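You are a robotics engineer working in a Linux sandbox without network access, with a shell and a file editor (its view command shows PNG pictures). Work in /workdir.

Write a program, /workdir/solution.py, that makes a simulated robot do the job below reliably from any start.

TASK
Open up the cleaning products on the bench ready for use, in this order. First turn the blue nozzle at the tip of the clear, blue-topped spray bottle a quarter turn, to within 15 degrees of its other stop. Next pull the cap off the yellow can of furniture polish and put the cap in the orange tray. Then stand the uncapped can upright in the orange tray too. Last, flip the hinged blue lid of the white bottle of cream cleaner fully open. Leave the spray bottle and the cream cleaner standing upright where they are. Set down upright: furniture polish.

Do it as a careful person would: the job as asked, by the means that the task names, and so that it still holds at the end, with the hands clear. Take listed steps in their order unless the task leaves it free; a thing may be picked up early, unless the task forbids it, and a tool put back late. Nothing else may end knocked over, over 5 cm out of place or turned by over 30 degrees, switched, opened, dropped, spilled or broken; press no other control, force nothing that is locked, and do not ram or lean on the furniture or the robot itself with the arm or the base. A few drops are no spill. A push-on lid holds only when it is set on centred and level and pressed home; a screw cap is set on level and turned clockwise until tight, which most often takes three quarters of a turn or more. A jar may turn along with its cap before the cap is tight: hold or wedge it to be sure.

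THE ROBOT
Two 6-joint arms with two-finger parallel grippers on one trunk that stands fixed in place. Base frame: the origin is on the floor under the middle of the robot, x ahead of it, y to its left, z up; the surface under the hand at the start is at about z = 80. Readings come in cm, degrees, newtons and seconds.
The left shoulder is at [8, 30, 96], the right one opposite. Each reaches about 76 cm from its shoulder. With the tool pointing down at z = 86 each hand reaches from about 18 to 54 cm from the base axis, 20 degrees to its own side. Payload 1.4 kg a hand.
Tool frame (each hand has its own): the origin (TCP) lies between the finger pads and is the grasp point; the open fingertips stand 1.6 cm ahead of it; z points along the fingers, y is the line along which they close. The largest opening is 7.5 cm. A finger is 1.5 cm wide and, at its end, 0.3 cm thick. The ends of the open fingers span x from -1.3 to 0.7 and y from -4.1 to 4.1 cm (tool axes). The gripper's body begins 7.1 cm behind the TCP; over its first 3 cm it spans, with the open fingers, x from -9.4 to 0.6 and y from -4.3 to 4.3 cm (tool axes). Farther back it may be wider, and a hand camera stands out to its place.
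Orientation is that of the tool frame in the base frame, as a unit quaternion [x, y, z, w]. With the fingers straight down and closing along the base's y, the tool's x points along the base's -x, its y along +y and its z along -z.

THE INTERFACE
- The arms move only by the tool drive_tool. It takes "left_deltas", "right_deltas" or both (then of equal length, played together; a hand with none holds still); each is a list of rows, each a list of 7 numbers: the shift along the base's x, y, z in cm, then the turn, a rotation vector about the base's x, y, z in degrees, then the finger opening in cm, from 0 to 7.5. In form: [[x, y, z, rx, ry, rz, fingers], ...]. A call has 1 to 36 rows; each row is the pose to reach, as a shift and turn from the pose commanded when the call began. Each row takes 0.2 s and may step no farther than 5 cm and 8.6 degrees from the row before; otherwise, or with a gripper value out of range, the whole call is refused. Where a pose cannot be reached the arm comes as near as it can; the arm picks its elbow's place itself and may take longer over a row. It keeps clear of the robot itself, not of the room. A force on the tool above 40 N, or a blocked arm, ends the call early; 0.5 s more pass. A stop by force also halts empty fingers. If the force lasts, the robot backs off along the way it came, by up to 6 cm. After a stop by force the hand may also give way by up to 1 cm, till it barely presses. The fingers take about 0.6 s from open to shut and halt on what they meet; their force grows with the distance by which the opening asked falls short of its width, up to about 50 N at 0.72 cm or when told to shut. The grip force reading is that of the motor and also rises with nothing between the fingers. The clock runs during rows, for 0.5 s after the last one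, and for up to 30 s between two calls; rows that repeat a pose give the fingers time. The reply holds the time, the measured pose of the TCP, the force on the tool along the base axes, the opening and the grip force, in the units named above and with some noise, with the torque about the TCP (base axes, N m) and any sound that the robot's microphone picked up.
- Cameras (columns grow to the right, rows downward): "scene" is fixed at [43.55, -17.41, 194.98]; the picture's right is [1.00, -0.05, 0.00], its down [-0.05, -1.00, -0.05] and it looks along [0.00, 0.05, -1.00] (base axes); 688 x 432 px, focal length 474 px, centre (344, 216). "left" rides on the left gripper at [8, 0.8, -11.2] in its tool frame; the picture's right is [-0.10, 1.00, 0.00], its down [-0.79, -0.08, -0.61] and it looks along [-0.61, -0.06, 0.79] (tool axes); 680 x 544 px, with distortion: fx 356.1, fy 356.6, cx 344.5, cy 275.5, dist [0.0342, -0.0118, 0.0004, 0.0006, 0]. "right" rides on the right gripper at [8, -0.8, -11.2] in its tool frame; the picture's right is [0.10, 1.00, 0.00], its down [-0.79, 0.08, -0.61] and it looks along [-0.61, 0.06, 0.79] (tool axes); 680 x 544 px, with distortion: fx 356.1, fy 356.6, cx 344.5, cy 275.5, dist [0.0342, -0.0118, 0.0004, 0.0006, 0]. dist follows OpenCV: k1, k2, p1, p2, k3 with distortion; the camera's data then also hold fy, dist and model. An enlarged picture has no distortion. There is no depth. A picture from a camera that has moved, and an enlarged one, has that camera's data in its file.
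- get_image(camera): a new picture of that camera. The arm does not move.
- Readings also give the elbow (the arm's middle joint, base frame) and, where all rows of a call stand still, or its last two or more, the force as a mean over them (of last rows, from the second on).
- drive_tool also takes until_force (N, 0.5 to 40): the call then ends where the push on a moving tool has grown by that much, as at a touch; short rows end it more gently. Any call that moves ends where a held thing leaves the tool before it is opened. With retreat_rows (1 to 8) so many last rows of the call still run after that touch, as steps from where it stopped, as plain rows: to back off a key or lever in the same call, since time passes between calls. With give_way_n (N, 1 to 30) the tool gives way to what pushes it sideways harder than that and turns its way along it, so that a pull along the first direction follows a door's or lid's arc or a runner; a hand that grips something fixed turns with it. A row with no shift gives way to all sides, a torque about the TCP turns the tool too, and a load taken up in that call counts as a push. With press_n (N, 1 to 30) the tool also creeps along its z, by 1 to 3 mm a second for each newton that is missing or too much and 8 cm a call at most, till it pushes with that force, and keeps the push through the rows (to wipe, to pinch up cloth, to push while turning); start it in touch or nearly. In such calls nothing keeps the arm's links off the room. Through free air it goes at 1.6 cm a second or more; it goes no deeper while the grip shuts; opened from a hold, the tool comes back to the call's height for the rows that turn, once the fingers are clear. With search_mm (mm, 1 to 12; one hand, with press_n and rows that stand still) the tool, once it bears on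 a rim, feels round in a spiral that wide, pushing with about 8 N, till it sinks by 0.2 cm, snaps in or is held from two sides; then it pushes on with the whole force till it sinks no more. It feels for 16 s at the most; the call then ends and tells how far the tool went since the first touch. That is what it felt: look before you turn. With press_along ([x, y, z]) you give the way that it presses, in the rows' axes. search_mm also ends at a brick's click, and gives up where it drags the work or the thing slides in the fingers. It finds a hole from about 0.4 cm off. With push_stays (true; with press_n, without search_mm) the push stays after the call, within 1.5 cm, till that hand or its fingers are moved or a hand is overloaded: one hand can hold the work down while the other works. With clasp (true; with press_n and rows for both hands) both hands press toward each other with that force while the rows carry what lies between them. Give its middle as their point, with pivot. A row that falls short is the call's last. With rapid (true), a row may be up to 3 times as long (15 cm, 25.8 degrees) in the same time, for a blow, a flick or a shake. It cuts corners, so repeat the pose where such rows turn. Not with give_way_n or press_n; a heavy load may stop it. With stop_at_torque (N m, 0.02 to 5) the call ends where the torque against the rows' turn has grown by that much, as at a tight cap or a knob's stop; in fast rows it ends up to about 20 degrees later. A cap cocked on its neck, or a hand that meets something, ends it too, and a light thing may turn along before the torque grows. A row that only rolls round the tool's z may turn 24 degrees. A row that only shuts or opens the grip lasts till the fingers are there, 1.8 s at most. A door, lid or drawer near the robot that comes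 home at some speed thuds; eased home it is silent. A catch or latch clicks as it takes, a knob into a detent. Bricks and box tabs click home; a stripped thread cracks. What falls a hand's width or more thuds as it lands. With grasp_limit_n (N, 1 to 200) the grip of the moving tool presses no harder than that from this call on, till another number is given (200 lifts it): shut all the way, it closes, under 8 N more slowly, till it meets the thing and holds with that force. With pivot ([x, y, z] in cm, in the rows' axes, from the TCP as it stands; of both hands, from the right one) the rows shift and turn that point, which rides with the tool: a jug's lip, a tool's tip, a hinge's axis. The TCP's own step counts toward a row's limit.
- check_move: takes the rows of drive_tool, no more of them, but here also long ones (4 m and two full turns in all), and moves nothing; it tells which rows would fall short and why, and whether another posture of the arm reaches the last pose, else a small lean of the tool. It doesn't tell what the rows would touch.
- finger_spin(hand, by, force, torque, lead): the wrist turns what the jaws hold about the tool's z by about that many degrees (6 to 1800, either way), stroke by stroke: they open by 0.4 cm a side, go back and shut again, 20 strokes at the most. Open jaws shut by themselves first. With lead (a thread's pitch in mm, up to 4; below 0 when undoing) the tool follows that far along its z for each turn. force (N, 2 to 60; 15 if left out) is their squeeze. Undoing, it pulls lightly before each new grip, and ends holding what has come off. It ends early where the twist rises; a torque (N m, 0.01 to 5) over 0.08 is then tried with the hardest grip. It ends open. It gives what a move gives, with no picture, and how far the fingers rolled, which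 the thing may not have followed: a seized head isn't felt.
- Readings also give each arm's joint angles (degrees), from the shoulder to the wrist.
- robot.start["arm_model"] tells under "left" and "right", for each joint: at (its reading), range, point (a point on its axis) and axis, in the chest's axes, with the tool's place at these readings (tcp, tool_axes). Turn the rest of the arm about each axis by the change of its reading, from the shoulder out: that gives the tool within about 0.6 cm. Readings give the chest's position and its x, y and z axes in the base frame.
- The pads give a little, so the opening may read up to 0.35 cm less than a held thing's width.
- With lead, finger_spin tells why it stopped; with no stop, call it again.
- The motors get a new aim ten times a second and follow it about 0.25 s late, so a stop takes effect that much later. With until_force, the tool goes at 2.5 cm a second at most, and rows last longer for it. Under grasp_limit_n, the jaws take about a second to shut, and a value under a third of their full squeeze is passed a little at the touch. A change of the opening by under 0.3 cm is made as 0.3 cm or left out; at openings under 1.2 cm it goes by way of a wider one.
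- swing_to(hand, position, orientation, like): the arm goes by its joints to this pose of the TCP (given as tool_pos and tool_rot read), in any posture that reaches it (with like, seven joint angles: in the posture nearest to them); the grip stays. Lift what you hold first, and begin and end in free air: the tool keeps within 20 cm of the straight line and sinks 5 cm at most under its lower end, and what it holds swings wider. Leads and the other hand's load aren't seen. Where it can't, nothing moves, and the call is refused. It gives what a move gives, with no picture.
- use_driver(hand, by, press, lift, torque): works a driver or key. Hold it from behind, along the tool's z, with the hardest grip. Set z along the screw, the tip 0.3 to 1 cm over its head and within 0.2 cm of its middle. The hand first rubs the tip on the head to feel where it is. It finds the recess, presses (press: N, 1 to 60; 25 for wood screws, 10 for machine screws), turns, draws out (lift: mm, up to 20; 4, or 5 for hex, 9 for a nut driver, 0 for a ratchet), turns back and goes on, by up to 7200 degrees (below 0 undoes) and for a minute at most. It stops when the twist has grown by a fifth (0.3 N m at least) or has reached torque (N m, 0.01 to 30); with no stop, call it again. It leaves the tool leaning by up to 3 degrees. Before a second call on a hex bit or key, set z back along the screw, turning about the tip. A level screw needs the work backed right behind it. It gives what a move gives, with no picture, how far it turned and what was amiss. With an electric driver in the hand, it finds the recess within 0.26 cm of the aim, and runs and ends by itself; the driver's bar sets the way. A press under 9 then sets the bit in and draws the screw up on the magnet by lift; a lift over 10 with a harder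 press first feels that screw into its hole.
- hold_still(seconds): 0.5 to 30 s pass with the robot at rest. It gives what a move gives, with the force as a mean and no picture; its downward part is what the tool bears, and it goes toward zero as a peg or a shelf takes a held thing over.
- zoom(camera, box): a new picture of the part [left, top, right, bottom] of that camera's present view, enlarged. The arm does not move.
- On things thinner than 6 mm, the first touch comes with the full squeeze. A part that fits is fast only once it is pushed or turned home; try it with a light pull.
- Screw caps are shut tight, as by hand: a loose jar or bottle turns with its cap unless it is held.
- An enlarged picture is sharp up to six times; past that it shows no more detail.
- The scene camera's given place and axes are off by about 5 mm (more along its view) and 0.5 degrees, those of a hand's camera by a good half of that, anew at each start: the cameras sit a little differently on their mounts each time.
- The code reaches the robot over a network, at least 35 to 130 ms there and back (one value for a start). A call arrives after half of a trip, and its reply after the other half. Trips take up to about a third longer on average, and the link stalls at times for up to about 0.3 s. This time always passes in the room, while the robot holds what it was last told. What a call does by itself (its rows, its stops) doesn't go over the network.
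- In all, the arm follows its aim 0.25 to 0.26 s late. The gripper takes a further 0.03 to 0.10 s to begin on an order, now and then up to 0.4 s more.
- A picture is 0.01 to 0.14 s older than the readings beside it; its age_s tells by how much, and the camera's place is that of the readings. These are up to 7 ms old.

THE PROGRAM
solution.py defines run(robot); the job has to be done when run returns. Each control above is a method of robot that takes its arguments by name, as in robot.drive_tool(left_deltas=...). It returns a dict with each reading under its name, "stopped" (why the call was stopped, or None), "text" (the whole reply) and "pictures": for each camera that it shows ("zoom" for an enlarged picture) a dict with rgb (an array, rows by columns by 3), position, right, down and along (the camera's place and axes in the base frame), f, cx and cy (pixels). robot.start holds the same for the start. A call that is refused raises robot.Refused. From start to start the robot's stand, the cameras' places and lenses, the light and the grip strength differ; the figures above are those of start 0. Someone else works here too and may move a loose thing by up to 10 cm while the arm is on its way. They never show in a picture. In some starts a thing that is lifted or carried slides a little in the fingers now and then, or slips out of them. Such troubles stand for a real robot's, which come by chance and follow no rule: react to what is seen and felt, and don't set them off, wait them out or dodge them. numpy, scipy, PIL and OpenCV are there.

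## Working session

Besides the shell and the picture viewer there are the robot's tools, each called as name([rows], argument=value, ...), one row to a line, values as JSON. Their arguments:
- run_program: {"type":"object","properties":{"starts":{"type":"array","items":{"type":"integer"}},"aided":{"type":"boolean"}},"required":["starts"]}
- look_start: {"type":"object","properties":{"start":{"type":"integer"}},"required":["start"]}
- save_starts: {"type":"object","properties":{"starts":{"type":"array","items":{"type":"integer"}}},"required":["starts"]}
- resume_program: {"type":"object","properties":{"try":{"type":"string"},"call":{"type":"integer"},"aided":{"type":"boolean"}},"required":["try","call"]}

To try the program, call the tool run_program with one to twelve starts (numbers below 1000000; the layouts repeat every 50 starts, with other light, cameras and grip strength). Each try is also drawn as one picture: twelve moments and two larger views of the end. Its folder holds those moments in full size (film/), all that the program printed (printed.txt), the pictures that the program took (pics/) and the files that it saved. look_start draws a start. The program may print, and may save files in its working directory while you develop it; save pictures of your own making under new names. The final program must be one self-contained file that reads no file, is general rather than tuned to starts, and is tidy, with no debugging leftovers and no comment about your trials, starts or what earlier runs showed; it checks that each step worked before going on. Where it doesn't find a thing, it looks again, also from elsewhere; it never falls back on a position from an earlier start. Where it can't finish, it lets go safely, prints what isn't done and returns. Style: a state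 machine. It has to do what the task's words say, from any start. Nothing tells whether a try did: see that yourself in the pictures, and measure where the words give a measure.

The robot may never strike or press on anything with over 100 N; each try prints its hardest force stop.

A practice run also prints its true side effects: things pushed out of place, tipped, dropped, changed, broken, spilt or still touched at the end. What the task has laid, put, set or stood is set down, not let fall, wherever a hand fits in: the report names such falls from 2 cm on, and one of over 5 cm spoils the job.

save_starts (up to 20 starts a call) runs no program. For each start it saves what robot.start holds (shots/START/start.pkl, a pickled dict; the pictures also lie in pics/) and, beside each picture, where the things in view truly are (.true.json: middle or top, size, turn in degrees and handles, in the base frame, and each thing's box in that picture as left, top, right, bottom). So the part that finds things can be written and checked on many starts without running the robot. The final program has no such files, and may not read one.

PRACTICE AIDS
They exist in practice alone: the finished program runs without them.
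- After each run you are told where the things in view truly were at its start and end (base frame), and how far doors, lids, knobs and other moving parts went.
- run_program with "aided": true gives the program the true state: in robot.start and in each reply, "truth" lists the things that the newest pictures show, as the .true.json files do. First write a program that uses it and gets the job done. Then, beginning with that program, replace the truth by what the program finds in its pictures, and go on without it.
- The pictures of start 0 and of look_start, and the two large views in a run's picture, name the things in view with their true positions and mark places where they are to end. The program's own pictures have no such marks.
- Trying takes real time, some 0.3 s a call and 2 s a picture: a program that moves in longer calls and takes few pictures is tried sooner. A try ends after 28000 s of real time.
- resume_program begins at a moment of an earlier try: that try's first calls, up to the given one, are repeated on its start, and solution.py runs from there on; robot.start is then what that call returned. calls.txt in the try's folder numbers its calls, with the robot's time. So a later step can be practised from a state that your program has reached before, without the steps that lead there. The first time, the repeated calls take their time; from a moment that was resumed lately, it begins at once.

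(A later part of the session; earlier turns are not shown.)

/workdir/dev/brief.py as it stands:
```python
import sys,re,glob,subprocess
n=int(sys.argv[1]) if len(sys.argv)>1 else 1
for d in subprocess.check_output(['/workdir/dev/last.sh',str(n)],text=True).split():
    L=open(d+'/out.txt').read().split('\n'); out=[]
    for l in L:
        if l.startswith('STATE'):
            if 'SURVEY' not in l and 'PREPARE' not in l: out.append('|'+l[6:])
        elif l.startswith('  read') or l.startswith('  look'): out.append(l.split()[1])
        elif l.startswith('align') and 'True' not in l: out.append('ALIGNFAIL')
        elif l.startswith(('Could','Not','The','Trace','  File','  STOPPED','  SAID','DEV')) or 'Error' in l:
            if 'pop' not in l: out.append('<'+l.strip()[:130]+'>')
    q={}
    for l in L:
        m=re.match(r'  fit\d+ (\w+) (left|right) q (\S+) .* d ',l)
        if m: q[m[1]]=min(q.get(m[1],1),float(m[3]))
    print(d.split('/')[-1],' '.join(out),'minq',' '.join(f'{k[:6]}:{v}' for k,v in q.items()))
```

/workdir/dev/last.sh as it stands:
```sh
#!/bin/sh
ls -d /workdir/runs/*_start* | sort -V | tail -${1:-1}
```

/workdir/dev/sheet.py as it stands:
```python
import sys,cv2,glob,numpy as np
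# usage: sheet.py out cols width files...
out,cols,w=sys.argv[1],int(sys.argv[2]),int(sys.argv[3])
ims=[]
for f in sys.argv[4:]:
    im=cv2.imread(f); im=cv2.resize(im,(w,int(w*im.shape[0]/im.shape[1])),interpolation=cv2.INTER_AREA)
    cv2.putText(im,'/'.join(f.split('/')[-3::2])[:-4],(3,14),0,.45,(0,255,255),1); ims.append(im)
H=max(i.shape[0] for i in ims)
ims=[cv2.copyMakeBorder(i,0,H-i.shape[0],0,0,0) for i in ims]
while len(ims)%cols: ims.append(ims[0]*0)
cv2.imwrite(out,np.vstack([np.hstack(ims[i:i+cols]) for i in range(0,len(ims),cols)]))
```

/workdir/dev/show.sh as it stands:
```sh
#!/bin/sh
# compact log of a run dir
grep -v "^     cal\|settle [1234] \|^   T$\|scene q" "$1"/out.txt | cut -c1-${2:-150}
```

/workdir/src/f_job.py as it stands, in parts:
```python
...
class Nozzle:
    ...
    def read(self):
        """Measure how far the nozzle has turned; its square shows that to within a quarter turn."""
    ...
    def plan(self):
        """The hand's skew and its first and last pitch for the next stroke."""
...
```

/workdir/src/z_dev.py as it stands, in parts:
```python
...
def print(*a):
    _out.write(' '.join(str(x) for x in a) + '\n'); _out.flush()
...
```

run_program(starts=[1,2,3,4,9,27], aided=true)

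```text
start 1: the program ran to its end; ended at 336 s after 280 calls; force stops 0; side effects: none; picture: runs/027_start1/film.png
truly, at the start (base frame, cm): blue nozzle middle [65.0, -9.6, 106.4], turned to 0.0 degrees (shut 0.0, open 90.0); furniture polish can middle [52.0, 1.0, 89.7], turned -90.0 degrees; tray top [58.0, 20.0, 80.4], turned 0.0 degrees; cream cleaner flip lid middle [62.0, -39.0, 101.0], turned to -0.0 degrees (shut 0.0, open 150.0); plastic tray middle [58.0, 20.0, 82.6], turned 0.0 degrees; cream cleaner middle [62.0, -39.0, 90.3], turned -90.0 degrees; checked cloth middle [63.4, 21.0, 80.7], its own corners [[69.6, 27.7, 80.9], [69.2, 28.0, 81.0], [69.4, 26.2, 81.3], [68.9, 26.1, 81.3]], 26% lying open; blue-topped spray bottle middle [65.0, -15.0, 90.7], turned -90.0 degrees; lid middle [52.0, 1.0, 99.0], turned -90.0 degrees; spray head middle [65.0, -14.8, 94.1], turned -90.0 degrees; blue trigger middle [65.0, -9.5, 102.8], turned to -0.0 degrees (shut 0.0, open 30.0); top drawer middle [69.0, 37.0, 68.6], slid to 0.0 (shut 0.0, open 47.5); second drawer middle [69.0, 37.0, 56.4], slid to 0.0 (shut 0.0, open 47.5)
truly, at the end (base frame, cm): blue nozzle middle [65.2, -9.5, 106.4], turned to 83.6 degrees (shut 0.0, open 90.0); furniture polish can middle [52.0, 16.0, 90.1], turned -70.0 degrees; cream cleaner flip lid middle [65.9, -39.0, 101.4], turned to 150.0 degrees (shut 0.0, open 150.0); cream cleaner middle [62.0, -39.0, 90.3], turned -90.0 degrees; lid middle [53.3, 23.7, 83.0], turned -109.0 degrees; spray head middle [65.0, -14.6, 94.1], turned -92.0 degrees
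truly, parts that move: blue nozzle turns from 0 (shut) to 90 (open) degrees: 0 at the start, 0 to 83.6 on the way, 83.6 at the end; cream cleaner flip lid turns from 0 (shut) to 150 (open) degrees: -0 at the start, -0 to 150 on the way, 150 at the end; blue trigger turns from 0 (shut) to 30 (open) degrees: -0 at the start, -0 to -0 on the way, -0 at the end; top drawer slides from 0 (shut) to 475 (open) mm: 0 at the start, 0 to 0 on the way, 0 at the end; second drawer slides from 0 (shut) to 475 (open) mm: 0 at the start, 0 to 0 on the way, 0 at the end; third drawer slides from 0 (shut) to 475 (open) mm: 0 at the start, 0 to 0 on the way, 0 at the end

start 2: the program ran to its end; ended at 292 s after 249 calls; force stops 0; side effects: none; picture: runs/027_start2/film.png
truly, at the start (base frame, cm): blue nozzle middle [55.0, -4.6, 106.4], turned to 0.0 degrees (shut 0.0, open 90.0); furniture polish can middle [42.0, 6.0, 89.7], turned -90.0 degrees; tray top [48.0, 25.0, 80.4], turned 0.0 degrees; cream cleaner flip lid middle [52.0, -34.0, 101.0], turned to -0.0 degrees (shut 0.0, open 150.0); plastic tray middle [48.0, 25.0, 82.6], turned 0.0 degrees; cream cleaner middle [52.0, -34.0, 90.3], turned -90.0 degrees; checked cloth middle [53.4, 26.0, 80.7], its own corners [[59.6, 32.7, 80.9], [59.2, 33.0, 81.0], [59.4, 31.2, 81.3], [58.9, 31.1, 81.3]], 26% lying open; blue-topped spray bottle middle [55.0, -10.0, 90.7], turned -90.0 degrees; lid middle [42.0, 6.0, 99.0], turned -90.0 degrees; spray head middle [55.0, -9.8, 94.1], turned -90.0 degrees; blue trigger middle [55.0, -4.5, 102.8], turned to -0.0 degrees (shut 0.0, open 30.0); sponge middle [79.0, -26.0, 81.6]; nail brush middle [80.0, -39.0, 81.7], turned -20.0 degrees; measuring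 jug middle [82.5, 20.0, 87.2], turned 110.0 degrees
truly, at the end (base frame, cm): blue nozzle middle [54.8, -4.6, 106.4], turned to 85.5 degrees (shut 0.0, open 90.0); furniture polish can middle [43.3, 19.8, 90.1], turned -94.0 degrees; tray top [48.0, 25.0, 80.4], turned 0.0 degrees; cream cleaner flip lid middle [54.7, -34.0, 101.4], turned to 150.0 degrees (shut 0.0, open 150.0); cream cleaner middle [50.7, -34.1, 90.3], turned -89.0 degrees; lid middle [42.5, 26.8, 83.0], turned -60.0 degrees; plastic tray middle [48.0, 25.0, 82.6], turned 0.0 degrees; spray head middle [54.9, -9.8, 94.1], turned -88.0 degrees; checked cloth middle [53.4, 26.0, 80.7], its own corners [[59.6, 32.7, 80.9], [59.2, 33.0, 81.0], [59.4, 31.2, 81.3], [58.9, 31.1, 81.3]], 26% lying open
truly, parts that move: blue nozzle turns from 0 (shut) to 90 (open) degrees: 0 at the start, 0 to 85.5 on the way, 85.5 at the end; cream cleaner flip lid turns from 0 (shut) to 150 (open) degrees: -0 at the start, -0 to 150 on the way, 150 at the end; blue trigger turns from 0 (shut) to 30 (open) degrees: -0 at the start, -0 to -0 on the way, -0 at the end; kitchen cleaner trigger turns from 0 (shut) to 20 (open) degrees: -0 at the start, -0 to -0 on the way, -0 at the end

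start 3: the program ran to its end; ended at 308 s after 255 calls; force stops 0; side effects: none; picture: runs/027_start3/film.png
truly, at the start (base frame, cm): blue nozzle middle [65.0, -4.6, 106.4], turned to 0.0 degrees (shut 0.0, open 90.0); furniture polish can middle [52.0, 6.0, 89.7], turned -90.0 degrees; tray top [58.0, 25.0, 80.4], turned 0.0 degrees; cream cleaner flip lid middle [62.0, -34.0, 101.0], turned to -0.0 degrees (shut 0.0, open 150.0); plastic tray middle [58.0, 25.0, 82.6], turned 0.0 degrees; cream cleaner middle [62.0, -34.0, 90.3], turned -90.0 degrees; checked cloth middle [63.4, 26.0, 80.7], its own corners [[69.6, 32.7, 80.9], [69.2, 33.0, 81.0], [69.4, 31.2, 81.3], [68.9, 31.1, 81.3]], 26% lying open; lid middle [52.0, 6.0, 99.0], turned -90.0 degrees; blue-topped spray bottle middle [65.0, -10.0, 90.7], turned -90.0 degrees; spray head middle [65.0, -9.8, 94.1], turned -90.0 degrees; top drawer middle [69.0, 42.0, 68.6], slid to 0.0 (shut 0.0, open 47.5); blue trigger middle [65.0, -4.5, 102.8], turned to -0.0 degrees (shut 0.0, open 30.0)
truly, at the end (base frame, cm): blue nozzle middle [64.6, -4.5, 106.4], turned to 85.3 degrees (shut 0.0, open 90.0); furniture polish can middle [52.2, 21.3, 90.1], turned -95.0 degrees; tray top [58.0, 25.0, 80.4], turned 0.0 degrees; cream cleaner flip lid middle [65.7, -34.0, 101.4], turned to 150.0 degrees (shut 0.0, open 150.0); cream cleaner middle [61.7, -34.0, 90.3], turned -90.0 degrees; lid middle [53.3, 29.0, 83.0], turned -110.0 degrees
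truly, parts that move: blue nozzle turns from 0 (shut) to 90 (open) degrees: 0 at the start, 0 to 85.3 on the way, 85.3 at the end; cream cleaner flip lid turns from 0 (shut) to 150 (open) degrees: -0 at the start, -0 to 150 on the way, 150 at the end; top drawer slides from 0 (shut) to 475 (open) mm: 0 at the start, 0 to 0 on the way, 0 at the end; blue trigger turns from 0 (shut) to 30 (open) degrees: -0 at the start, -0 to -0 on the way, -0 at the end; second drawer slides from 0 (shut) to 475 (open) mm: 0 at the start, 0 to 0 on the way, 0 at the end; kitchen cleaner trigger turns from 0 (shut) to 20 (open) degrees: -0 at the start, -0 to -0 on the way, -0 at the end

start 4: the program ran to its end; ended at 397 s after 311 calls; force stops 0; side effects: none; picture: runs/027_start4/film.png
truly, at the start (base frame, cm): blue nozzle middle [60.0, -4.6, 106.4], turned to 0.0 degrees (shut 0.0, open 90.0); furniture polish can middle [47.0, 6.0, 89.7], turned -90.0 degrees; tray top [53.0, 25.0, 80.4], turned 0.0 degrees; cream cleaner flip lid middle [57.0, -34.0, 101.0], turned to -0.0 degrees (shut 0.0, open 150.0); plastic tray middle [53.0, 25.0, 82.6], turned 0.0 degrees; cream cleaner middle [57.0, -34.0, 90.3], turned -90.0 degrees; checked cloth middle [58.4, 26.0, 80.7], its own corners [[64.6, 32.7, 80.9], [64.2, 33.0, 81.0], [64.4, 31.2, 81.3], [63.9, 31.1, 81.3]], 26% lying open; lid middle [47.0, 6.0, 99.0], turned -90.0 degrees; blue-topped spray bottle middle [60.0, -10.0, 90.7], turned -90.0 degrees; spray head middle [60.0, -9.8, 94.1], turned -90.0 degrees; blue trigger middle [60.0, -4.5, 102.8], turned to -0.0 degrees (shut 0.0, open 30.0); second drawer middle [64.0, 42.0, 56.4], slid to 0.0 (shut 0.0, open 47.5); sponge middle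 [84.0, -26.0, 81.6]
truly, at the end (base frame, cm): blue nozzle middle [60.2, -4.6, 106.4], turned to 84.0 degrees (shut 0.0, open 90.0); furniture polish can middle [46.5, 24.6, 90.1], turned -65.0 degrees; tray top [53.0, 25.0, 80.4], turned 0.0 degrees; cream cleaner flip lid middle [60.0, -34.0, 101.4], turned to 150.0 degrees (shut 0.0, open 150.0); cream cleaner middle [56.0, -34.0, 90.3], turned -90.0 degrees; lid middle [48.4, 30.6, 83.0], turned -111.0 degrees; plastic tray middle [53.0, 25.0, 82.6], turned 0.0 degrees
truly, parts that move: blue nozzle turns from 0 (shut) to 90 (open) degrees: 0 at the start, 0 to 84 on the way, 84 at the end; cream cleaner flip lid turns from 0 (shut) to 150 (open) degrees: -0 at the start, -0 to 150 on the way, 150 at the end; blue trigger turns from 0 (shut) to 30 (open) degrees: -0 at the start, -0 to -0 on the way, -0 at the end; second drawer slides from 0 (shut) to 475 (open) mm: 0 at the start, 0 to 0 on the way, 0 at the end; kitchen cleaner trigger turns from 0 (shut) to 20 (open) degrees: -0 at the start, -0 to -0 on the way, -0 at the end

start 9: the program ran to its end; ended at 458 s after 389 calls; force stops 0; side effects: none; picture: runs/027_start9/film.png
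truly, at the start (base frame, cm): blue nozzle middle [55.0, 0.4, 106.4], turned to 0.0 degrees (shut 0.0, open 90.0); furniture polish can middle [42.0, 11.0, 89.7], turned -90.0 degrees; tray top [48.0, 30.0, 80.4], turned 0.0 degrees; cream cleaner flip lid middle [52.0, -29.0, 101.0], turned to -0.0 degrees (shut 0.0, open 150.0); plastic tray middle [48.0, 30.0, 82.6], turned 0.0 degrees; checked cloth middle [53.4, 31.0, 80.7], its own corners [[59.6, 37.7, 80.9], [59.2, 38.0, 81.0], [59.4, 36.2, 81.3], [58.9, 36.1, 81.3]], 26% lying open; cream cleaner middle [52.0, -29.0, 90.3], turned -90.0 degrees; lid middle [42.0, 11.0, 99.0], turned -90.0 degrees; blue-topped spray bottle middle [55.0, -5.0, 90.7], turned -90.0 degrees; blue trigger middle [55.0, 0.5, 102.8], turned to -0.0 degrees (shut 0.0, open 30.0); spray head middle [55.0, -4.8, 94.1], turned -90.0 degrees; second drawer middle [59.0, 47.0, 56.4], slid to 0.0 (shut 0.0, open 47.5); measuring jug middle [82.5, 25.0, 87.2], turned 110.0 degrees
truly, at the end (base frame, cm): blue nozzle middle [55.7, 0.9, 106.4], turned to 79.7 degrees (shut 0.0, open 90.0); furniture polish can middle [41.6, 26.0, 90.1], turned -89.0 degrees; tray top [48.3, 30.0, 80.4], turned 0.0 degrees; cream cleaner flip lid middle [55.8, -29.0, 101.4], turned to 148.3 degrees (shut 0.0, open 150.0); cream cleaner middle [51.9, -29.0, 90.3], turned -90.0 degrees; lid middle [42.3, 33.0, 83.0], turned -70.0 degrees; plastic tray middle [48.3, 30.0, 82.6], turned 0.0 degrees; checked cloth middle [53.7, 31.0, 80.7], its own corners [[59.9, 37.7, 80.9], [59.5, 37.9, 81.0], [59.8, 36.2, 81.3], [59.2, 36.0, 81.3]], 26% lying open
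truly, parts that move: blue nozzle turns from 0 (shut) to 90 (open) degrees: 0 at the start, 0 to 80.4 on the way, 79.7 at the end; cream cleaner flip lid turns from 0 (shut) to 150 (open) degrees: -0 at the start, -0 to 148.3 on the way, 148.3 at the end; blue trigger turns from 0 (shut) to 30 (open) degrees: -0 at the start, -0 to -0 on the way, -0 at the end; second drawer slides from 0 (shut) to 475 (open) mm: 0 at the start, 0 to 0 on the way, 0 at the end; kitchen cleaner trigger turns from 0 (shut) to 20 (open) degrees: -0 at the start, -0 to -0 on the way, -0 at the end

start 27: the program ran to its end; ended at 415 s after 330 calls; force stops 0; side effects: none; picture: runs/027_start27/film.png
truly, at the start (base frame, cm): blue nozzle middle [65.0, 0.4, 106.4], turned to 0.0 degrees (shut 0.0, open 90.0); furniture polish can middle [52.0, 11.0, 89.7], turned -90.0 degrees; tray top [58.0, 30.0, 80.4], turned 0.0 degrees; cream cleaner flip lid middle [62.0, -29.0, 101.0], turned to -0.0 degrees (shut 0.0, open 150.0); plastic tray middle [58.0, 30.0, 82.6], turned 0.0 degrees; cream cleaner middle [62.0, -29.0, 90.3], turned -90.0 degrees; lid middle [52.0, 11.0, 99.0], turned -90.0 degrees; checked cloth middle [63.4, 31.0, 80.7], its own corners [[69.6, 37.7, 80.9], [69.2, 38.0, 81.0], [69.4, 36.2, 81.3], [68.9, 36.1, 81.3]], 26% lying open; blue-topped spray bottle middle [65.0, -5.0, 90.7], turned -90.0 degrees; top drawer middle [69.0, 47.0, 68.6], slid to 0.0 (shut 0.0, open 47.5); spray head middle [65.0, -4.8, 94.1], turned -90.0 degrees; blue trigger middle [65.0, 0.5, 102.8], turned to -0.0 degrees (shut 0.0, open 30.0)
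truly, at the end (base frame, cm): blue nozzle middle [64.7, 0.5, 106.4], turned to 78.2 degrees (shut 0.0, open 90.0); furniture polish can middle [52.4, 24.7, 90.1], turned -84.0 degrees; tray top [58.0, 30.0, 80.4], turned 0.0 degrees; cream cleaner flip lid middle [62.0, -29.0, 101.0], turned to -0.0 degrees (shut 0.0, open 150.0); cream cleaner middle [62.0, -29.0, 90.3], turned -90.0 degrees; lid middle [52.5, 31.7, 83.0], turned -50.0 degrees; plastic tray middle [58.0, 30.0, 82.6], turned 0.0 degrees
truly, parts that move: blue nozzle turns from 0 (shut) to 90 (open) degrees: 0 at the start, 0 to 78.2 on the way, 78.2 at the end; cream cleaner flip lid turns from 0 (shut) to 150 (open) degrees: -0 at the start, -0 to -0 on the way, -0 at the end; top drawer slides from 0 (shut) to 475 (open) mm: 0 at the start, 0 to 0 on the way, 0 at the end; blue trigger turns from 0 (shut) to 30 (open) degrees: -0 at the start, -0 to -0 on the way, -0 at the end; second drawer slides from 0 (shut) to 475 (open) mm: 0 at the start, 0 to 0 on the way, 0 at the end
```

```bash
cd /workdir; python3 dev/brief.py 6
```

```text
027_start1 |NOZZLE 1.2 27.7 77.5 84.7 |UNCAP |STOW_CAP |STOW_CAN |LID 90.5 150.2 |LID <Could not flip the cream cleaner's lid open: the cream cleaner is not where it was.> |RECOVER minq SPRAY:0.85 CAPPED:0.72 CAP:0.58 OPEN_C:0.49 FLIP_T:0.58
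027_start2 |NOZZLE -6.6 40.2 79.1 85.3 |UNCAP |STOW_CAP |STOW_CAN |LID 91.9 150.0 minq SPRAY:0.86 CAPPED:0.73 CAP:0.6 OPEN_C:0.57 FLIP_T:0.74
027_start3 |NOZZLE 0.7 40.1 86.3 |UNCAP |STOW_CAP <Could not put the cap in the tray: the cap is not where it was.> |RECOVER |STOW_CAN |LID 75.1 150.0 minq SPRAY:0.79 CAPPED:0.73 CAP:0.5 OPEN_C:0.6 FLIP_T:0.77
027_start4 |NOZZLE -0.3 44.9 82.4 |UNCAP |STOW_CAP |STOW_CAN <Could not stand the can upright in the tray: the can is not where it was.> |RECOVER |LID -0.4 <Could not flip the cream cleaner's lid open: the lid is still shut.> |RECOVER |LID 121.8 150.1 minq SPRAY:0.9 CAPPED:0.76 CAP:0.54 OPEN_C:0.33 FLIP_T:0.68
027_start9 |NOZZLE -0.5 37.6 75.6 79.2 79.4 80.6 |UNCAP |STOW_CAP <Could not put the cap in the tray: the cap is not where it was.> |RECOVER |STOW_CAN |LID -0.4 <Could not flip the cream cleaner's lid open: the lid is still shut.> |RECOVER |LID 72.2 148.5 minq SPRAY:0.88 CAPPED:0.68 CAP:0.44 OPEN_C:0.67 FLIP_T:0.77
027_start27 |NOZZLE 0.6 33.7 68.6 81.2 |UNCAP |STOW_CAP |STOW_CAN |LID <Could not flip the cream cleaner's lid open: the cream cleaner is not where it was.> |RECOVER |LID <Could not flip the cream cleaner's lid open: the cream cleaner is not where it was.> |RECOVER |LID <Could not flip the cream cleaner's lid open: the cream cleaner is not where it was.> |RECOVER |LID <Could not flip the cream cleaner's lid open: the cream cleaner is not where it was.> |RECOVER <Not done: flip the cream cleaner's lid open.> minq SPRAY:0.72 CAPPED:0.73 CAP:0.53 OPEN_C:0.49 FLIP_T:0.39
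```

```bash
cd /workdir; for s in 27 1; do echo == $s; grep -n "FLIP_TOP" runs/027_start$s/out.txt | sed 's/^[0-9]*: *//' | awk '{k=$5" "$6" "$7" "$8" "$11" "$12; if ($3!="scene" || NR==1 || NR>12) print}' | cut -c1-150 | head -14; done; echo == 9; dev/show.sh runs/027_start9 | sed -n 1,48p | cut -c1-140
```

```text
== 27
fit3 FLIP_TOP scene q 0.72 [ 61.39 -29.18 100.38  -0.     0.     1.02 -13.32]
fit87 FLIP_TOP right q 0.39 [ 61.7  -28.2  100.49  -6.59   3.15  33.29  35.26] d [ 0.69  1.22 -0.51 -6.59  3.15  0.94 -0.  ]
fit96 FLIP_TOP scene q 0.72 [ 61.01 -29.42  99.    -0.03  -0.02  32.18  35.31]
fit98 FLIP_TOP right q 0.39 [ 61.45 -28.53 100.95   3.31  -4.32  33.01  35.33] d [ 0.44  0.89 -0.05  3.31 -4.32  0.73  0.  ]
fit102 FLIP_TOP scene q 0.72 [ 61.02 -29.42  99.05  -0.03  -0.02  32.1   35.33]
fit107 FLIP_TOP scene q 0.72 [ 61.01 -29.42  99.    -0.03  -0.02  31.93  35.31]
fit109 FLIP_TOP right q 0.42 [ 61.63 -28.34 100.49  -5.65   3.37  32.47  35.33] d [ 0.62  1.08 -0.51 -5.65  3.37  0.38 -0.  ]
fit113 FLIP_TOP scene q 0.72 [ 61.02 -29.42  99.02  -0.02  -0.02  32.54  35.29]
fit118 FLIP_TOP scene q 0.72 [ 61.04 -29.43  99.09  -0.    -0.01  35.32  34.85]
fit120 FLIP_TOP right q 0.39 [ 61.7  -28.3  100.53  -5.74   3.06  33.37  35.29] d [ 0.68  1.12 -0.47 -5.74  3.06  0.83 -0.  ]
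fit124 FLIP_TOP scene q 0.72 [ 61.04 -29.43  99.12  -0.    -0.01  35.73  34.75]
== 1
fit3 FLIP_TOP scene q 0.96 [ 63.01 -39.76 101.1    0.01  -0.01  -2.05   1.19]
fit80 FLIP_TOP right q 0.98 [ 62.37 -39.5  101.02  -0.22  -0.13  -1.99   0.  ] d [-0.63  0.25  0.02 -0.22 -0.13  0.05  0.  ]
fit81 FLIP_TOP right q 0.98 [ 62.67 -39.65 101.05  -0.07   0.01  -1.97   0.  ] d [-0.12 -0.07  0.03 -0.07  0.01  0.07  0.  ]
fit82 FLIP_TOP right q 0.99 [ 62.75 -39.84 101.06  -0.07  -0.    -5.27   0.  ] d [ 0.01 -0.2   0.01 -0.07 -0.   -3.23  0.  ]
fit83 FLIP_TOP right q 0.84 [ 62.75 -39.82 101.09   0.36   1.43  -0.43  90.45] d [-0.03 -0.01  0.09  0.36  1.43  1.61 90.45]
fit84 FLIP_TOP right q 0.77 [ 62.78 -39.8  101.02  -0.48   0.25  -0.1  150.19] d [ 0.03  0.02 -0.08 -0.48  0.25  1.94 59.73]
fit87 FLIP_TOP scene q 0.85 [ 62.94 -39.73 101.1    0.    -0.01 -39.66 -30.71]
fit91 FLIP_TOP scene q 0.84 [ 62.72 -39.5  101.76   0.01  -0.    -0.9  151.01]
fit93 FLIP_TOP right q 0.58 [ 62.61 -39.76 100.82   0.29   0.09 -39.68  -0.  ] d [-0.33 -0.03 -0.18  0.29  0.09 -0.02 -0.  ]
fit96 FLIP_TOP scene q 0.84 [ 62.74 -39.52 101.72   0.01  -0.    -0.95 151.3 ]
== 9
STATE PREPARE
align True [-0.3   0.1   0.66]
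align True [ 0.21 -0.15  0.48]
STATE SURVEY
   T noz=[55.0, 0.4, 106.4]/0.0 spr=[55.0, -5.0, 90.7]/0 can=[42.0, 11.0, 89.7]/0 cap=[42.0, 11.0, 99.0]/0 flip=[52.0, -29.0, 101.0]/-0.0 cr
STATE NOZZLE
  fit12 SPRAY left q 0.97 [ 55.69  -0.1  105.35   1.44  -2.02  88.51  -0.  ] d [-0.06  0.1  -1.05  1.44 -2.02 -1.53 -0.  ]
  read -0.5
  plan [22 50 14]
  fit20 SPRAY right q 0.94 [ 54.4    0.8  109.     6.94  -1.76  88.34  -0.46] d [-1.31  0.97  2.64  6.94 -1.76 -1.22 -0.  ]
  fit21 SPRAY right q 0.96 [ 56.04  -0.23 106.15   0.46  -0.06  89.27  -0.46] d [ 0.38 -0.03 -0.18  0.46 -0.06  0.09 -0.  ]
  fit22 SPRAY right q 0.97 [ 55.69  -0.25 106.29   0.24   0.2   89.19  -0.46] d [-0.09  0.   -0.05  0.24  0.2   0.02 -0.  ]
  fit23 SPRAY left q 0.95 [ 55.94  -0.02 106.36   0.12  -0.26  87.92  35.54] d [ 0.27  0.21 -0.04  0.12 -0.26 -1.22  0.  ]
  read 37.6
   T noz=[55.2, 0.5, 106.4]/37.9 spr=[55.0, -4.9, 90.7]/0
  plan [22 50 14]
  fit31 SPRAY right q 0.93 [ 55.78  -0.32 106.6    0.45   0.19  87.07  37.6 ] d [-0.15 -0.29  0.22  0.45  0.19 -0.88  0.  ]
  fit32 SPRAY right q 0.96 [ 55.93  -0.11 106.26   0.04   0.02  87.49  37.6 ] d [ 0.16  0.21 -0.25  0.04  0.02  0.3   0.  ]
  fit33 SPRAY right q 0.97 [ 55.86  -0.19 106.36   0.08   0.13  87.61  37.6 ] d [-0.05 -0.06  0.02  0.08  0.13 -0.03  0.  ]
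  fit34 SPRAY left q 0.96 [ 56.27   0.1  106.38   0.01  -0.16  85.02  73.6 ] d [ 0.41  0.29 -0.02  0.01 -0.16 -2.63  0.  ]
  read 75.6
   T noz=[55.5, 0.6, 106.4]/74.4 spr=[55.1, -4.7, 90.7]/0
  plan [22.  30.  18.6]
  fit42 SPRAY right q 0.93 [ 55.84  -0.01 106.63   0.33   0.5   84.66  75.58] d [-0.41 -0.1   0.24  0.33  0.5  -0.41 -0.  ]
  fit43 SPRAY right q 0.94 [ 56.01  -0.21 106.41   0.1    0.22  84.55  75.58] d [ 0.17 -0.18 -0.16  0.1   0.22 -0.22 -0.  ]
  fit44 SPRAY right q 0.96 [ 56.01  -0.28 106.42   0.14   0.09  84.59  75.58] d [ 0.01 -0.06 -0.    0.14  0.09  0.07 -0.  ]
  fit45 SPRAY left q 0.94 [ 56.43   0.18 106.35   0.03   0.02  83.81  87.  ] d [ 0.43  0.45 -0.05  0.03  0.02 -0.66 -0.  ]
  read 79.2
   T noz=[55.6, 0.8, 106.4]/77.8 spr=[55.1, -4.6, 90.7]/0
  plan [22.  26.  18.2]
  fit53 SPRAY right q 0.90 [ 55.91   0.03 106.58   0.23   0.48  83.36  79.22] d [-0.5  -0.13  0.22  0.23  0.48 -0.45 -0.  ]
  fit54 SPRAY right q 0.90 [ 56.05  -0.19 106.39   0.09   0.3   83.26  79.22] d [ 0.15 -0.2  -0.16  0.09  0.3  -0.14 -0.  ]
  fit55 SPRAY right q 0.91 [ 56.04  -0.11 106.56   0.13   0.07  83.25  79.22] d [-0.    0.08  0.15  0.13  0.07  0.01 -0.  ]
  fit56 SPRAY left q 0.96 [ 56.4    0.23 106.36  -0.04   0.01  84.17  87.  ] d [ 0.36  0.33 -0.04 -0.04  0.01  0.95 -0.  ]
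  read 79.4
   T noz=[55.6, 0.8, 106.4]/78.7 spr=[55.1, -4.5, 90.7]/0
  plan [22.  26.  18.4]
  fit64 SPRAY right q 0.89 [ 56.05  -0.2  106.54   0.17   0.46  83.48  79.41] d [-0.34 -0.41  0.17  0.17  0.46 -0.67 -0.  ]
  fit65 SPRAY right q 0.88 [ 56.04  -0.14 106.39   0.03   0.26  83.53  79.41] d [ 0.    0.07 -0.13  0.03  0.26  0.03 -0.  ]
  fit66 SPRAY right q 0.92 [ 55.98  -0.14 106.39   0.03   0.03  83.65  79.41] d [-0.06 -0.   -0.01  0.03  0.03  0.11 -0.  ]
  fit67 SPRAY left q 0.95 [ 56.42   0.3  106.36  -0.04   0.02  83.83  87.  ] d [ 0.44  0.44 -0.04 -0.04  0.02  0.15 -0.  ]
  read 80.6
   T noz=[55.7, 0.9, 106.4]/79.7 spr=[55.1, -4.4, 90.7]/0
STATE SURVEY
STATE UNCAP
  plan_pull [75, -35]
  fit80 CAPPED_CAN left q 0.89 [42.82 11.01 97.87  0.85 -0.83 -0.37  0.  ] d [ 0.2   0.63 -1.13  0.85 -0.83 -0.37  0.  ]
  fit87 CAPPED_CAN right q 0.91 [41.72 10.68 99.41  0.11 -0.38  0.06  0.  ] d [-1.18  0.21  0.64  0.11 -0.38  0.06  0.  ]
```

```bash
cd /workdir; cat > dev/strokes.py <<'E'
import sys,re,glob
for d in sorted(sum([glob.glob(f'/workdir/runs/{r}_start*') for r in sys.argv[1:]],[])):
    t=open(d+'/out.txt').read().split('STATE UNCAP')[0]; true=0; plan=None; read=0; o=[]
    for l in t.split('\n'):
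        if l.startswith('  plan ['): plan=[float(x) for x in l[8:].strip('] ').split()]
        if l.startswith('  read'): read=float(l.split()[1])
        m=re.match(r'   T .*noz=\[.*?\]/(\S+)',l)
        if m and plan:
            n=float(m[1]); o.append(f'[{plan[1]:.0f}>{plan[2]:.0f} mis{(plan[1]+true)%90:.0f} {true:.0f}>{n:.0f} extra{n-true-plan[1]+plan[2]:+.0f} err{read-n:+.1f}]'); true=n; plan=None
    print(d[14:],*o)
E
python3 dev/strokes.py 026 027; R=runs/027_start; python3 dev/sheet.py pics/s.png 3 500 ${R}27/fit03.jpg ${R}27/fit96.jpg ${R}27/fit87.jpg ${R}1/fit03.jpg ${R}1/fit87.jpg ${R}1/fit91.jpg;  for s in 4 9 2; do echo == $s; sed -n '/STATE LID/,$p' runs/027_start$s/out.txt | grep -v "^     cal\|^   T$\|scene q" | cut -c1-140 | head -19; done
```

```text
026_start1 [42>14 mis42 0>29 extra+1 err-1.5] [42>14 mis71 29>58 extra+0 err+1.0] [42>14 mis10 58>82 extra-3 err-0.4]
027_start1 [42>14 mis42 0>29 extra+1 err-0.9] [46>2 mis75 29>74 extra+2 err+3.0] [30>20 mis14 74>84 extra-0 err+1.1]
027_start2 [54>14 mis54 0>40 extra+0 err+0.1] [54>14 mis4 40>79 extra-1 err-0.3] [26>18 mis15 79>86 extra-2 err-0.2]
027_start27 [34>-2 mis34 0>32 extra-4 err+1.6] [34>-2 mis66 32>68 extra-0 err+0.6] [30>14 mis8 68>78 extra-6 err+3.0]
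027_start3 [38>-2 mis38 0>40 extra-0 err+0.5] [42>-2 mis82 40>85 extra+2 err+1.0]
027_start4 [46>2 mis46 0>44 extra+0 err+0.7] [46>6 mis0 44>84 extra-0 err-1.6]
027_start9 [50>14 mis50 0>38 extra+2 err-0.3] [50>14 mis88 38>74 extra+1 err+1.2] [30>19 mis14 74>78 extra-8 err+1.4] [26>18 mis14 78>79 extra-7 err+0.7] [26>18 mis15 79>80 extra-7 err+0.9]
== 4
STATE LID
  fit81 FLIP_TOP right q 0.99 [ 57.82 -31.8  101.01   0.08  -0.29  -1.67   0.  ] d [ 0.75  0.05  0.01  0.08 -0.29  0.05  0.  ]
  settle 2 [ 0.05 -0.05 -0.07]
  fit82 FLIP_TOP right q 0.99 [ 57.22 -32.11 101.01   0.06  -0.19  -1.85   0.  ] d [-0.13 -0.27  0.02  0.06 -0.19 -0.13  0.  ]
  settle 1 [-0.04 -0.1   0.23]
  fit83 FLIP_TOP right q 0.99 [ 57.24 -32.07 101.01   0.12  -0.2   -1.82   0.  ] d [-0.   -0.01  0.01  0.12 -0.2  -0.1   0.  ]
  settle 1 [-0.05  0.01  0.14]
  settle 1 [0.   0.07 0.17]
  fit84 FLIP_TOP right q 0.84 [ 57.13 -31.94 101.02   0.25  -0.28  -1.69  -0.39] d [-0.12  0.11  0.02  0.25 -0.28  0.04 -0.39]
  look -0.4
   T flip=[56.8, -34.0, 101.0]/-0.0 cream=[56.9, -34.0, 90.3]/0
Could not flip the cream cleaner's lid open: the lid is still shut.
STATE RECOVER
STATE SURVEY
  fit92 SPRAY left q 0.91 [ 54.33 -27.81 108.01  -0.     0.22 290.24   0.  ]
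  fit93 TRAY left q 0.94 [52.65 27.89 85.03  0.49  0.35  1.12  0.  ]
STATE LID
  fit98 FLIP_TOP right q 0.99 [ 57.22 -31.82 100.96   0.01  -0.24  -0.93   0.  ] d [ 0.28 -0.04 -0.04  0.01 -0.24  0.06  0.  ]
  settle 1 [-0.04  0.17  0.15]
== 9
STATE LID
  fit126 FLIP_TOP right q 0.99 [ 51.35 -30.07 100.72   0.34   0.95 -29.74   0.  ] d [-1.23 -0.34 -0.28  0.34  0.95 -0.04  0.  ]
  settle 2 [ 0.08 -0.03 -0.05]
  fit127 FLIP_TOP right q 0.99 [ 52.19 -30.03 100.76   0.17   0.96 -29.83   0.  ] d [ 0.03 -0.17 -0.01  0.17  0.96 -0.13  0.  ]
  settle 2 [ 0.11  0.06 -0.16]
  fit128 FLIP_TOP right q 0.99 [ 52.26 -30.   100.83   0.26   0.65 -29.71   0.  ] d [ 0.03  0.01  0.07  0.26  0.65 -0.01  0.  ]
  settle 2 [0.02 0.06 0.02]
  settle 1 [-0.    0.2  -0.03]
  fit129 FLIP_TOP right q 0.98 [ 52.36 -30.02 100.91   0.43   0.37 -29.6   -0.37] d [ 0.1  -0.03 -0.09  0.43  0.37  0.09 -0.37]
  look -0.4
Could not flip the cream cleaner's lid open: the lid is still shut.
STATE RECOVER
STATE SURVEY
STATE LID
  fit140 FLIP_TOP right q 0.99 [ 52.5  -29.88 101.12   0.1    0.38  -1.22   0.  ] d [-0.17 -0.12  0.12  0.1   0.38  0.12  0.  ]
  settle 3 [ 0.1  -0.04 -0.06]
  fit141 FLIP_TOP right q 0.98 [ 52.48 -30.01 101.12   0.09   0.35  -1.35   0.  ] d [-0.07 -0.16  0.03  0.09  0.35 -0.01  0.  ]
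  settle 2 [ 0.02 -0.02 -0.27]
  fit142 FLIP_TOP right q 0.99 [ 52.5  -29.96 100.99   0.1    0.35  -1.29   0.  ] d [-0.02  0.03 -0.14  0.1   0.35  0.05  0.  ]
== 2
STATE LID
  fit78 FLIP_TOP right q 0.97 [ 52.75 -33.41 101.    -0.15  -0.44   0.24   0.  ] d [ 0.51 -0.04  0.   -0.15 -0.44  0.04  0.  ]
  settle 1 [ 0.01  0.07 -0.19]
  fit79 FLIP_TOP right q 0.97 [ 52.37 -33.53 100.96  -0.13  -0.39   0.22   0.  ] d [-0.07 -0.11 -0.02 -0.13 -0.39  0.02  0.  ]
  settle 1 [-0.06  0.05  0.25]
  fit80 FLIP_TOP right q 0.99 [ 52.38 -33.54 100.92  -0.11  -0.38   0.22   0.  ] d [ 0.01 -0.03 -0.03 -0.11 -0.38  0.01  0.  ]
  settle 1 [-0.02 -0.01  0.04]
  settle 1 [-0.06  0.18  0.17]
  fit81 FLIP_TOP right q 0.74 [ 51.07 -33.56 100.9    0.03   1.14   0.89  91.94] d [-1.31 -0.03 -0.1   0.03  1.14  0.69 91.94]
  look 91.9
   T flip=[53.3, -34.0, 102.6]/95.8 cream=[50.7, -34.1, 90.3]/0
  settle 1 [ 0.04  0.01 -0.22]
  settle 1 [-0.06  0.01 -0.01]
  fit82 FLIP_TOP right q 0.76 [ 51.19 -33.42 100.94  -0.47  -0.11   1.69 150.02] d [ 0.04  0.14  0.01 -0.47 -0.11  1.48 58.08]
  look 150.0
   T flip=[54.7, -34.0, 101.4]/150.0
STATE SURVEY
```

View /workdir/pics/s.png

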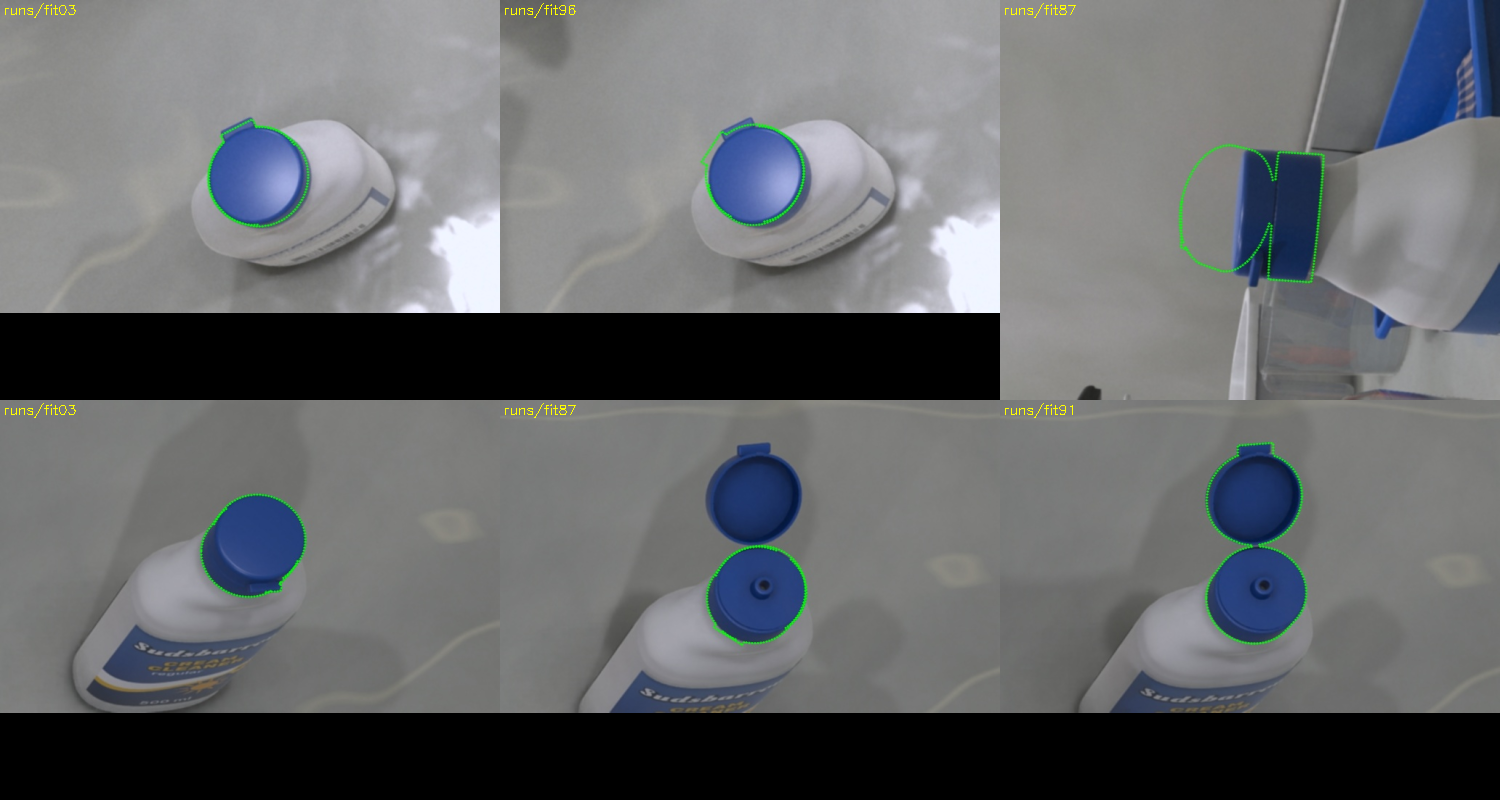

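```bash
cd /workdir; head -24 runs/027_start4/out.txt | cut -c1-120; R=runs/027_start; python3 dev/sheet.py pics/s.png 3 500 ${R}4/fit00.jpg ${R}4/fit01.jpg ${R}4/fit04.jpg ${R}4/fit92.jpg ${R}9/fit03.jpg ${R}9/fit04.jpg
```

```text
STATE PREPARE
align True [ 0.12  0.13 -0.03]
align True [ 0.03 -0.21 -0.18]
STATE SURVEY
   T noz=[60.0, -4.6, 106.4]/0.0 spr=[60.0, -10.0, 90.7]/0 can=[47.0, 6.0, 89.7]/0 cap=[47.0, 6.0, 99.0]/0 flip=[57.0, -
  fit0 SPRAY scene q 0.26 [ 56.41 -26.9  106.38   0.01  -0.    99.42   0.  ]
  fit1 SPRAY scene q 0.86 [ 60.35  -2.42 106.38   0.01  -0.02  89.56  -0.  ]
  fit2 CAPPED_CAN scene q 0.80 [47.44  8.41 99.04  0.38  0.19  0.    0.  ]
  fit3 FLIP_TOP scene q 0.94 [ 57.07 -31.85 100.3   -0.    -0.01  -1.69  -0.83]
  fit4 TRAY scene q 0.50 [51.27 25.7  84.69  0.   -0.   89.87  0.  ]
  fit5 TRAY scene q 0.50 [51.28 25.69 84.74  0.   -0.   89.89  0.  ]
  fit6 TRAY left q 0.90 [53.49 25.43 85.26 -0.61 -0.29  2.33  0.  ]
STATE NOZZLE
   T
  fit7 SPRAY scene q 0.27 [ 56.41 -26.88 106.39   0.01  -0.    99.39   0.  ]
  fit8 SPRAY scene q 0.87 [ 60.35  -2.42 106.38   0.01  -0.02  89.55  -0.  ]
  fit9 CAPPED_CAN scene q 0.76 [47.44  8.41 99.04  0.38  0.2   0.    0.  ]
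  fit10 FLIP_TOP scene q 0.93 [ 57.08 -31.85 100.31  -0.    -0.01  -1.72  -0.74]
  fit11 TRAY scene q 0.07 [43.96 23.79 85.2   0.   -0.   64.75  0.  ]
  fit12 SPRAY left q 0.94 [ 60.41  -4.95 106.67  -0.79   1.07  91.06  -0.  ] d [ 0.06 -2.52  0.27 -0.79  1.07  1.49 -0. 
     cal [-1.4 -0.3  0.3  0.7 -0.5 -2.4] [-0.2  1. ] -> [ 60.38  -2.57 106.39  -0.15  -0.03  91.17  -0.  ]
  read -0.3
   T
  plan [22 46  2]
```

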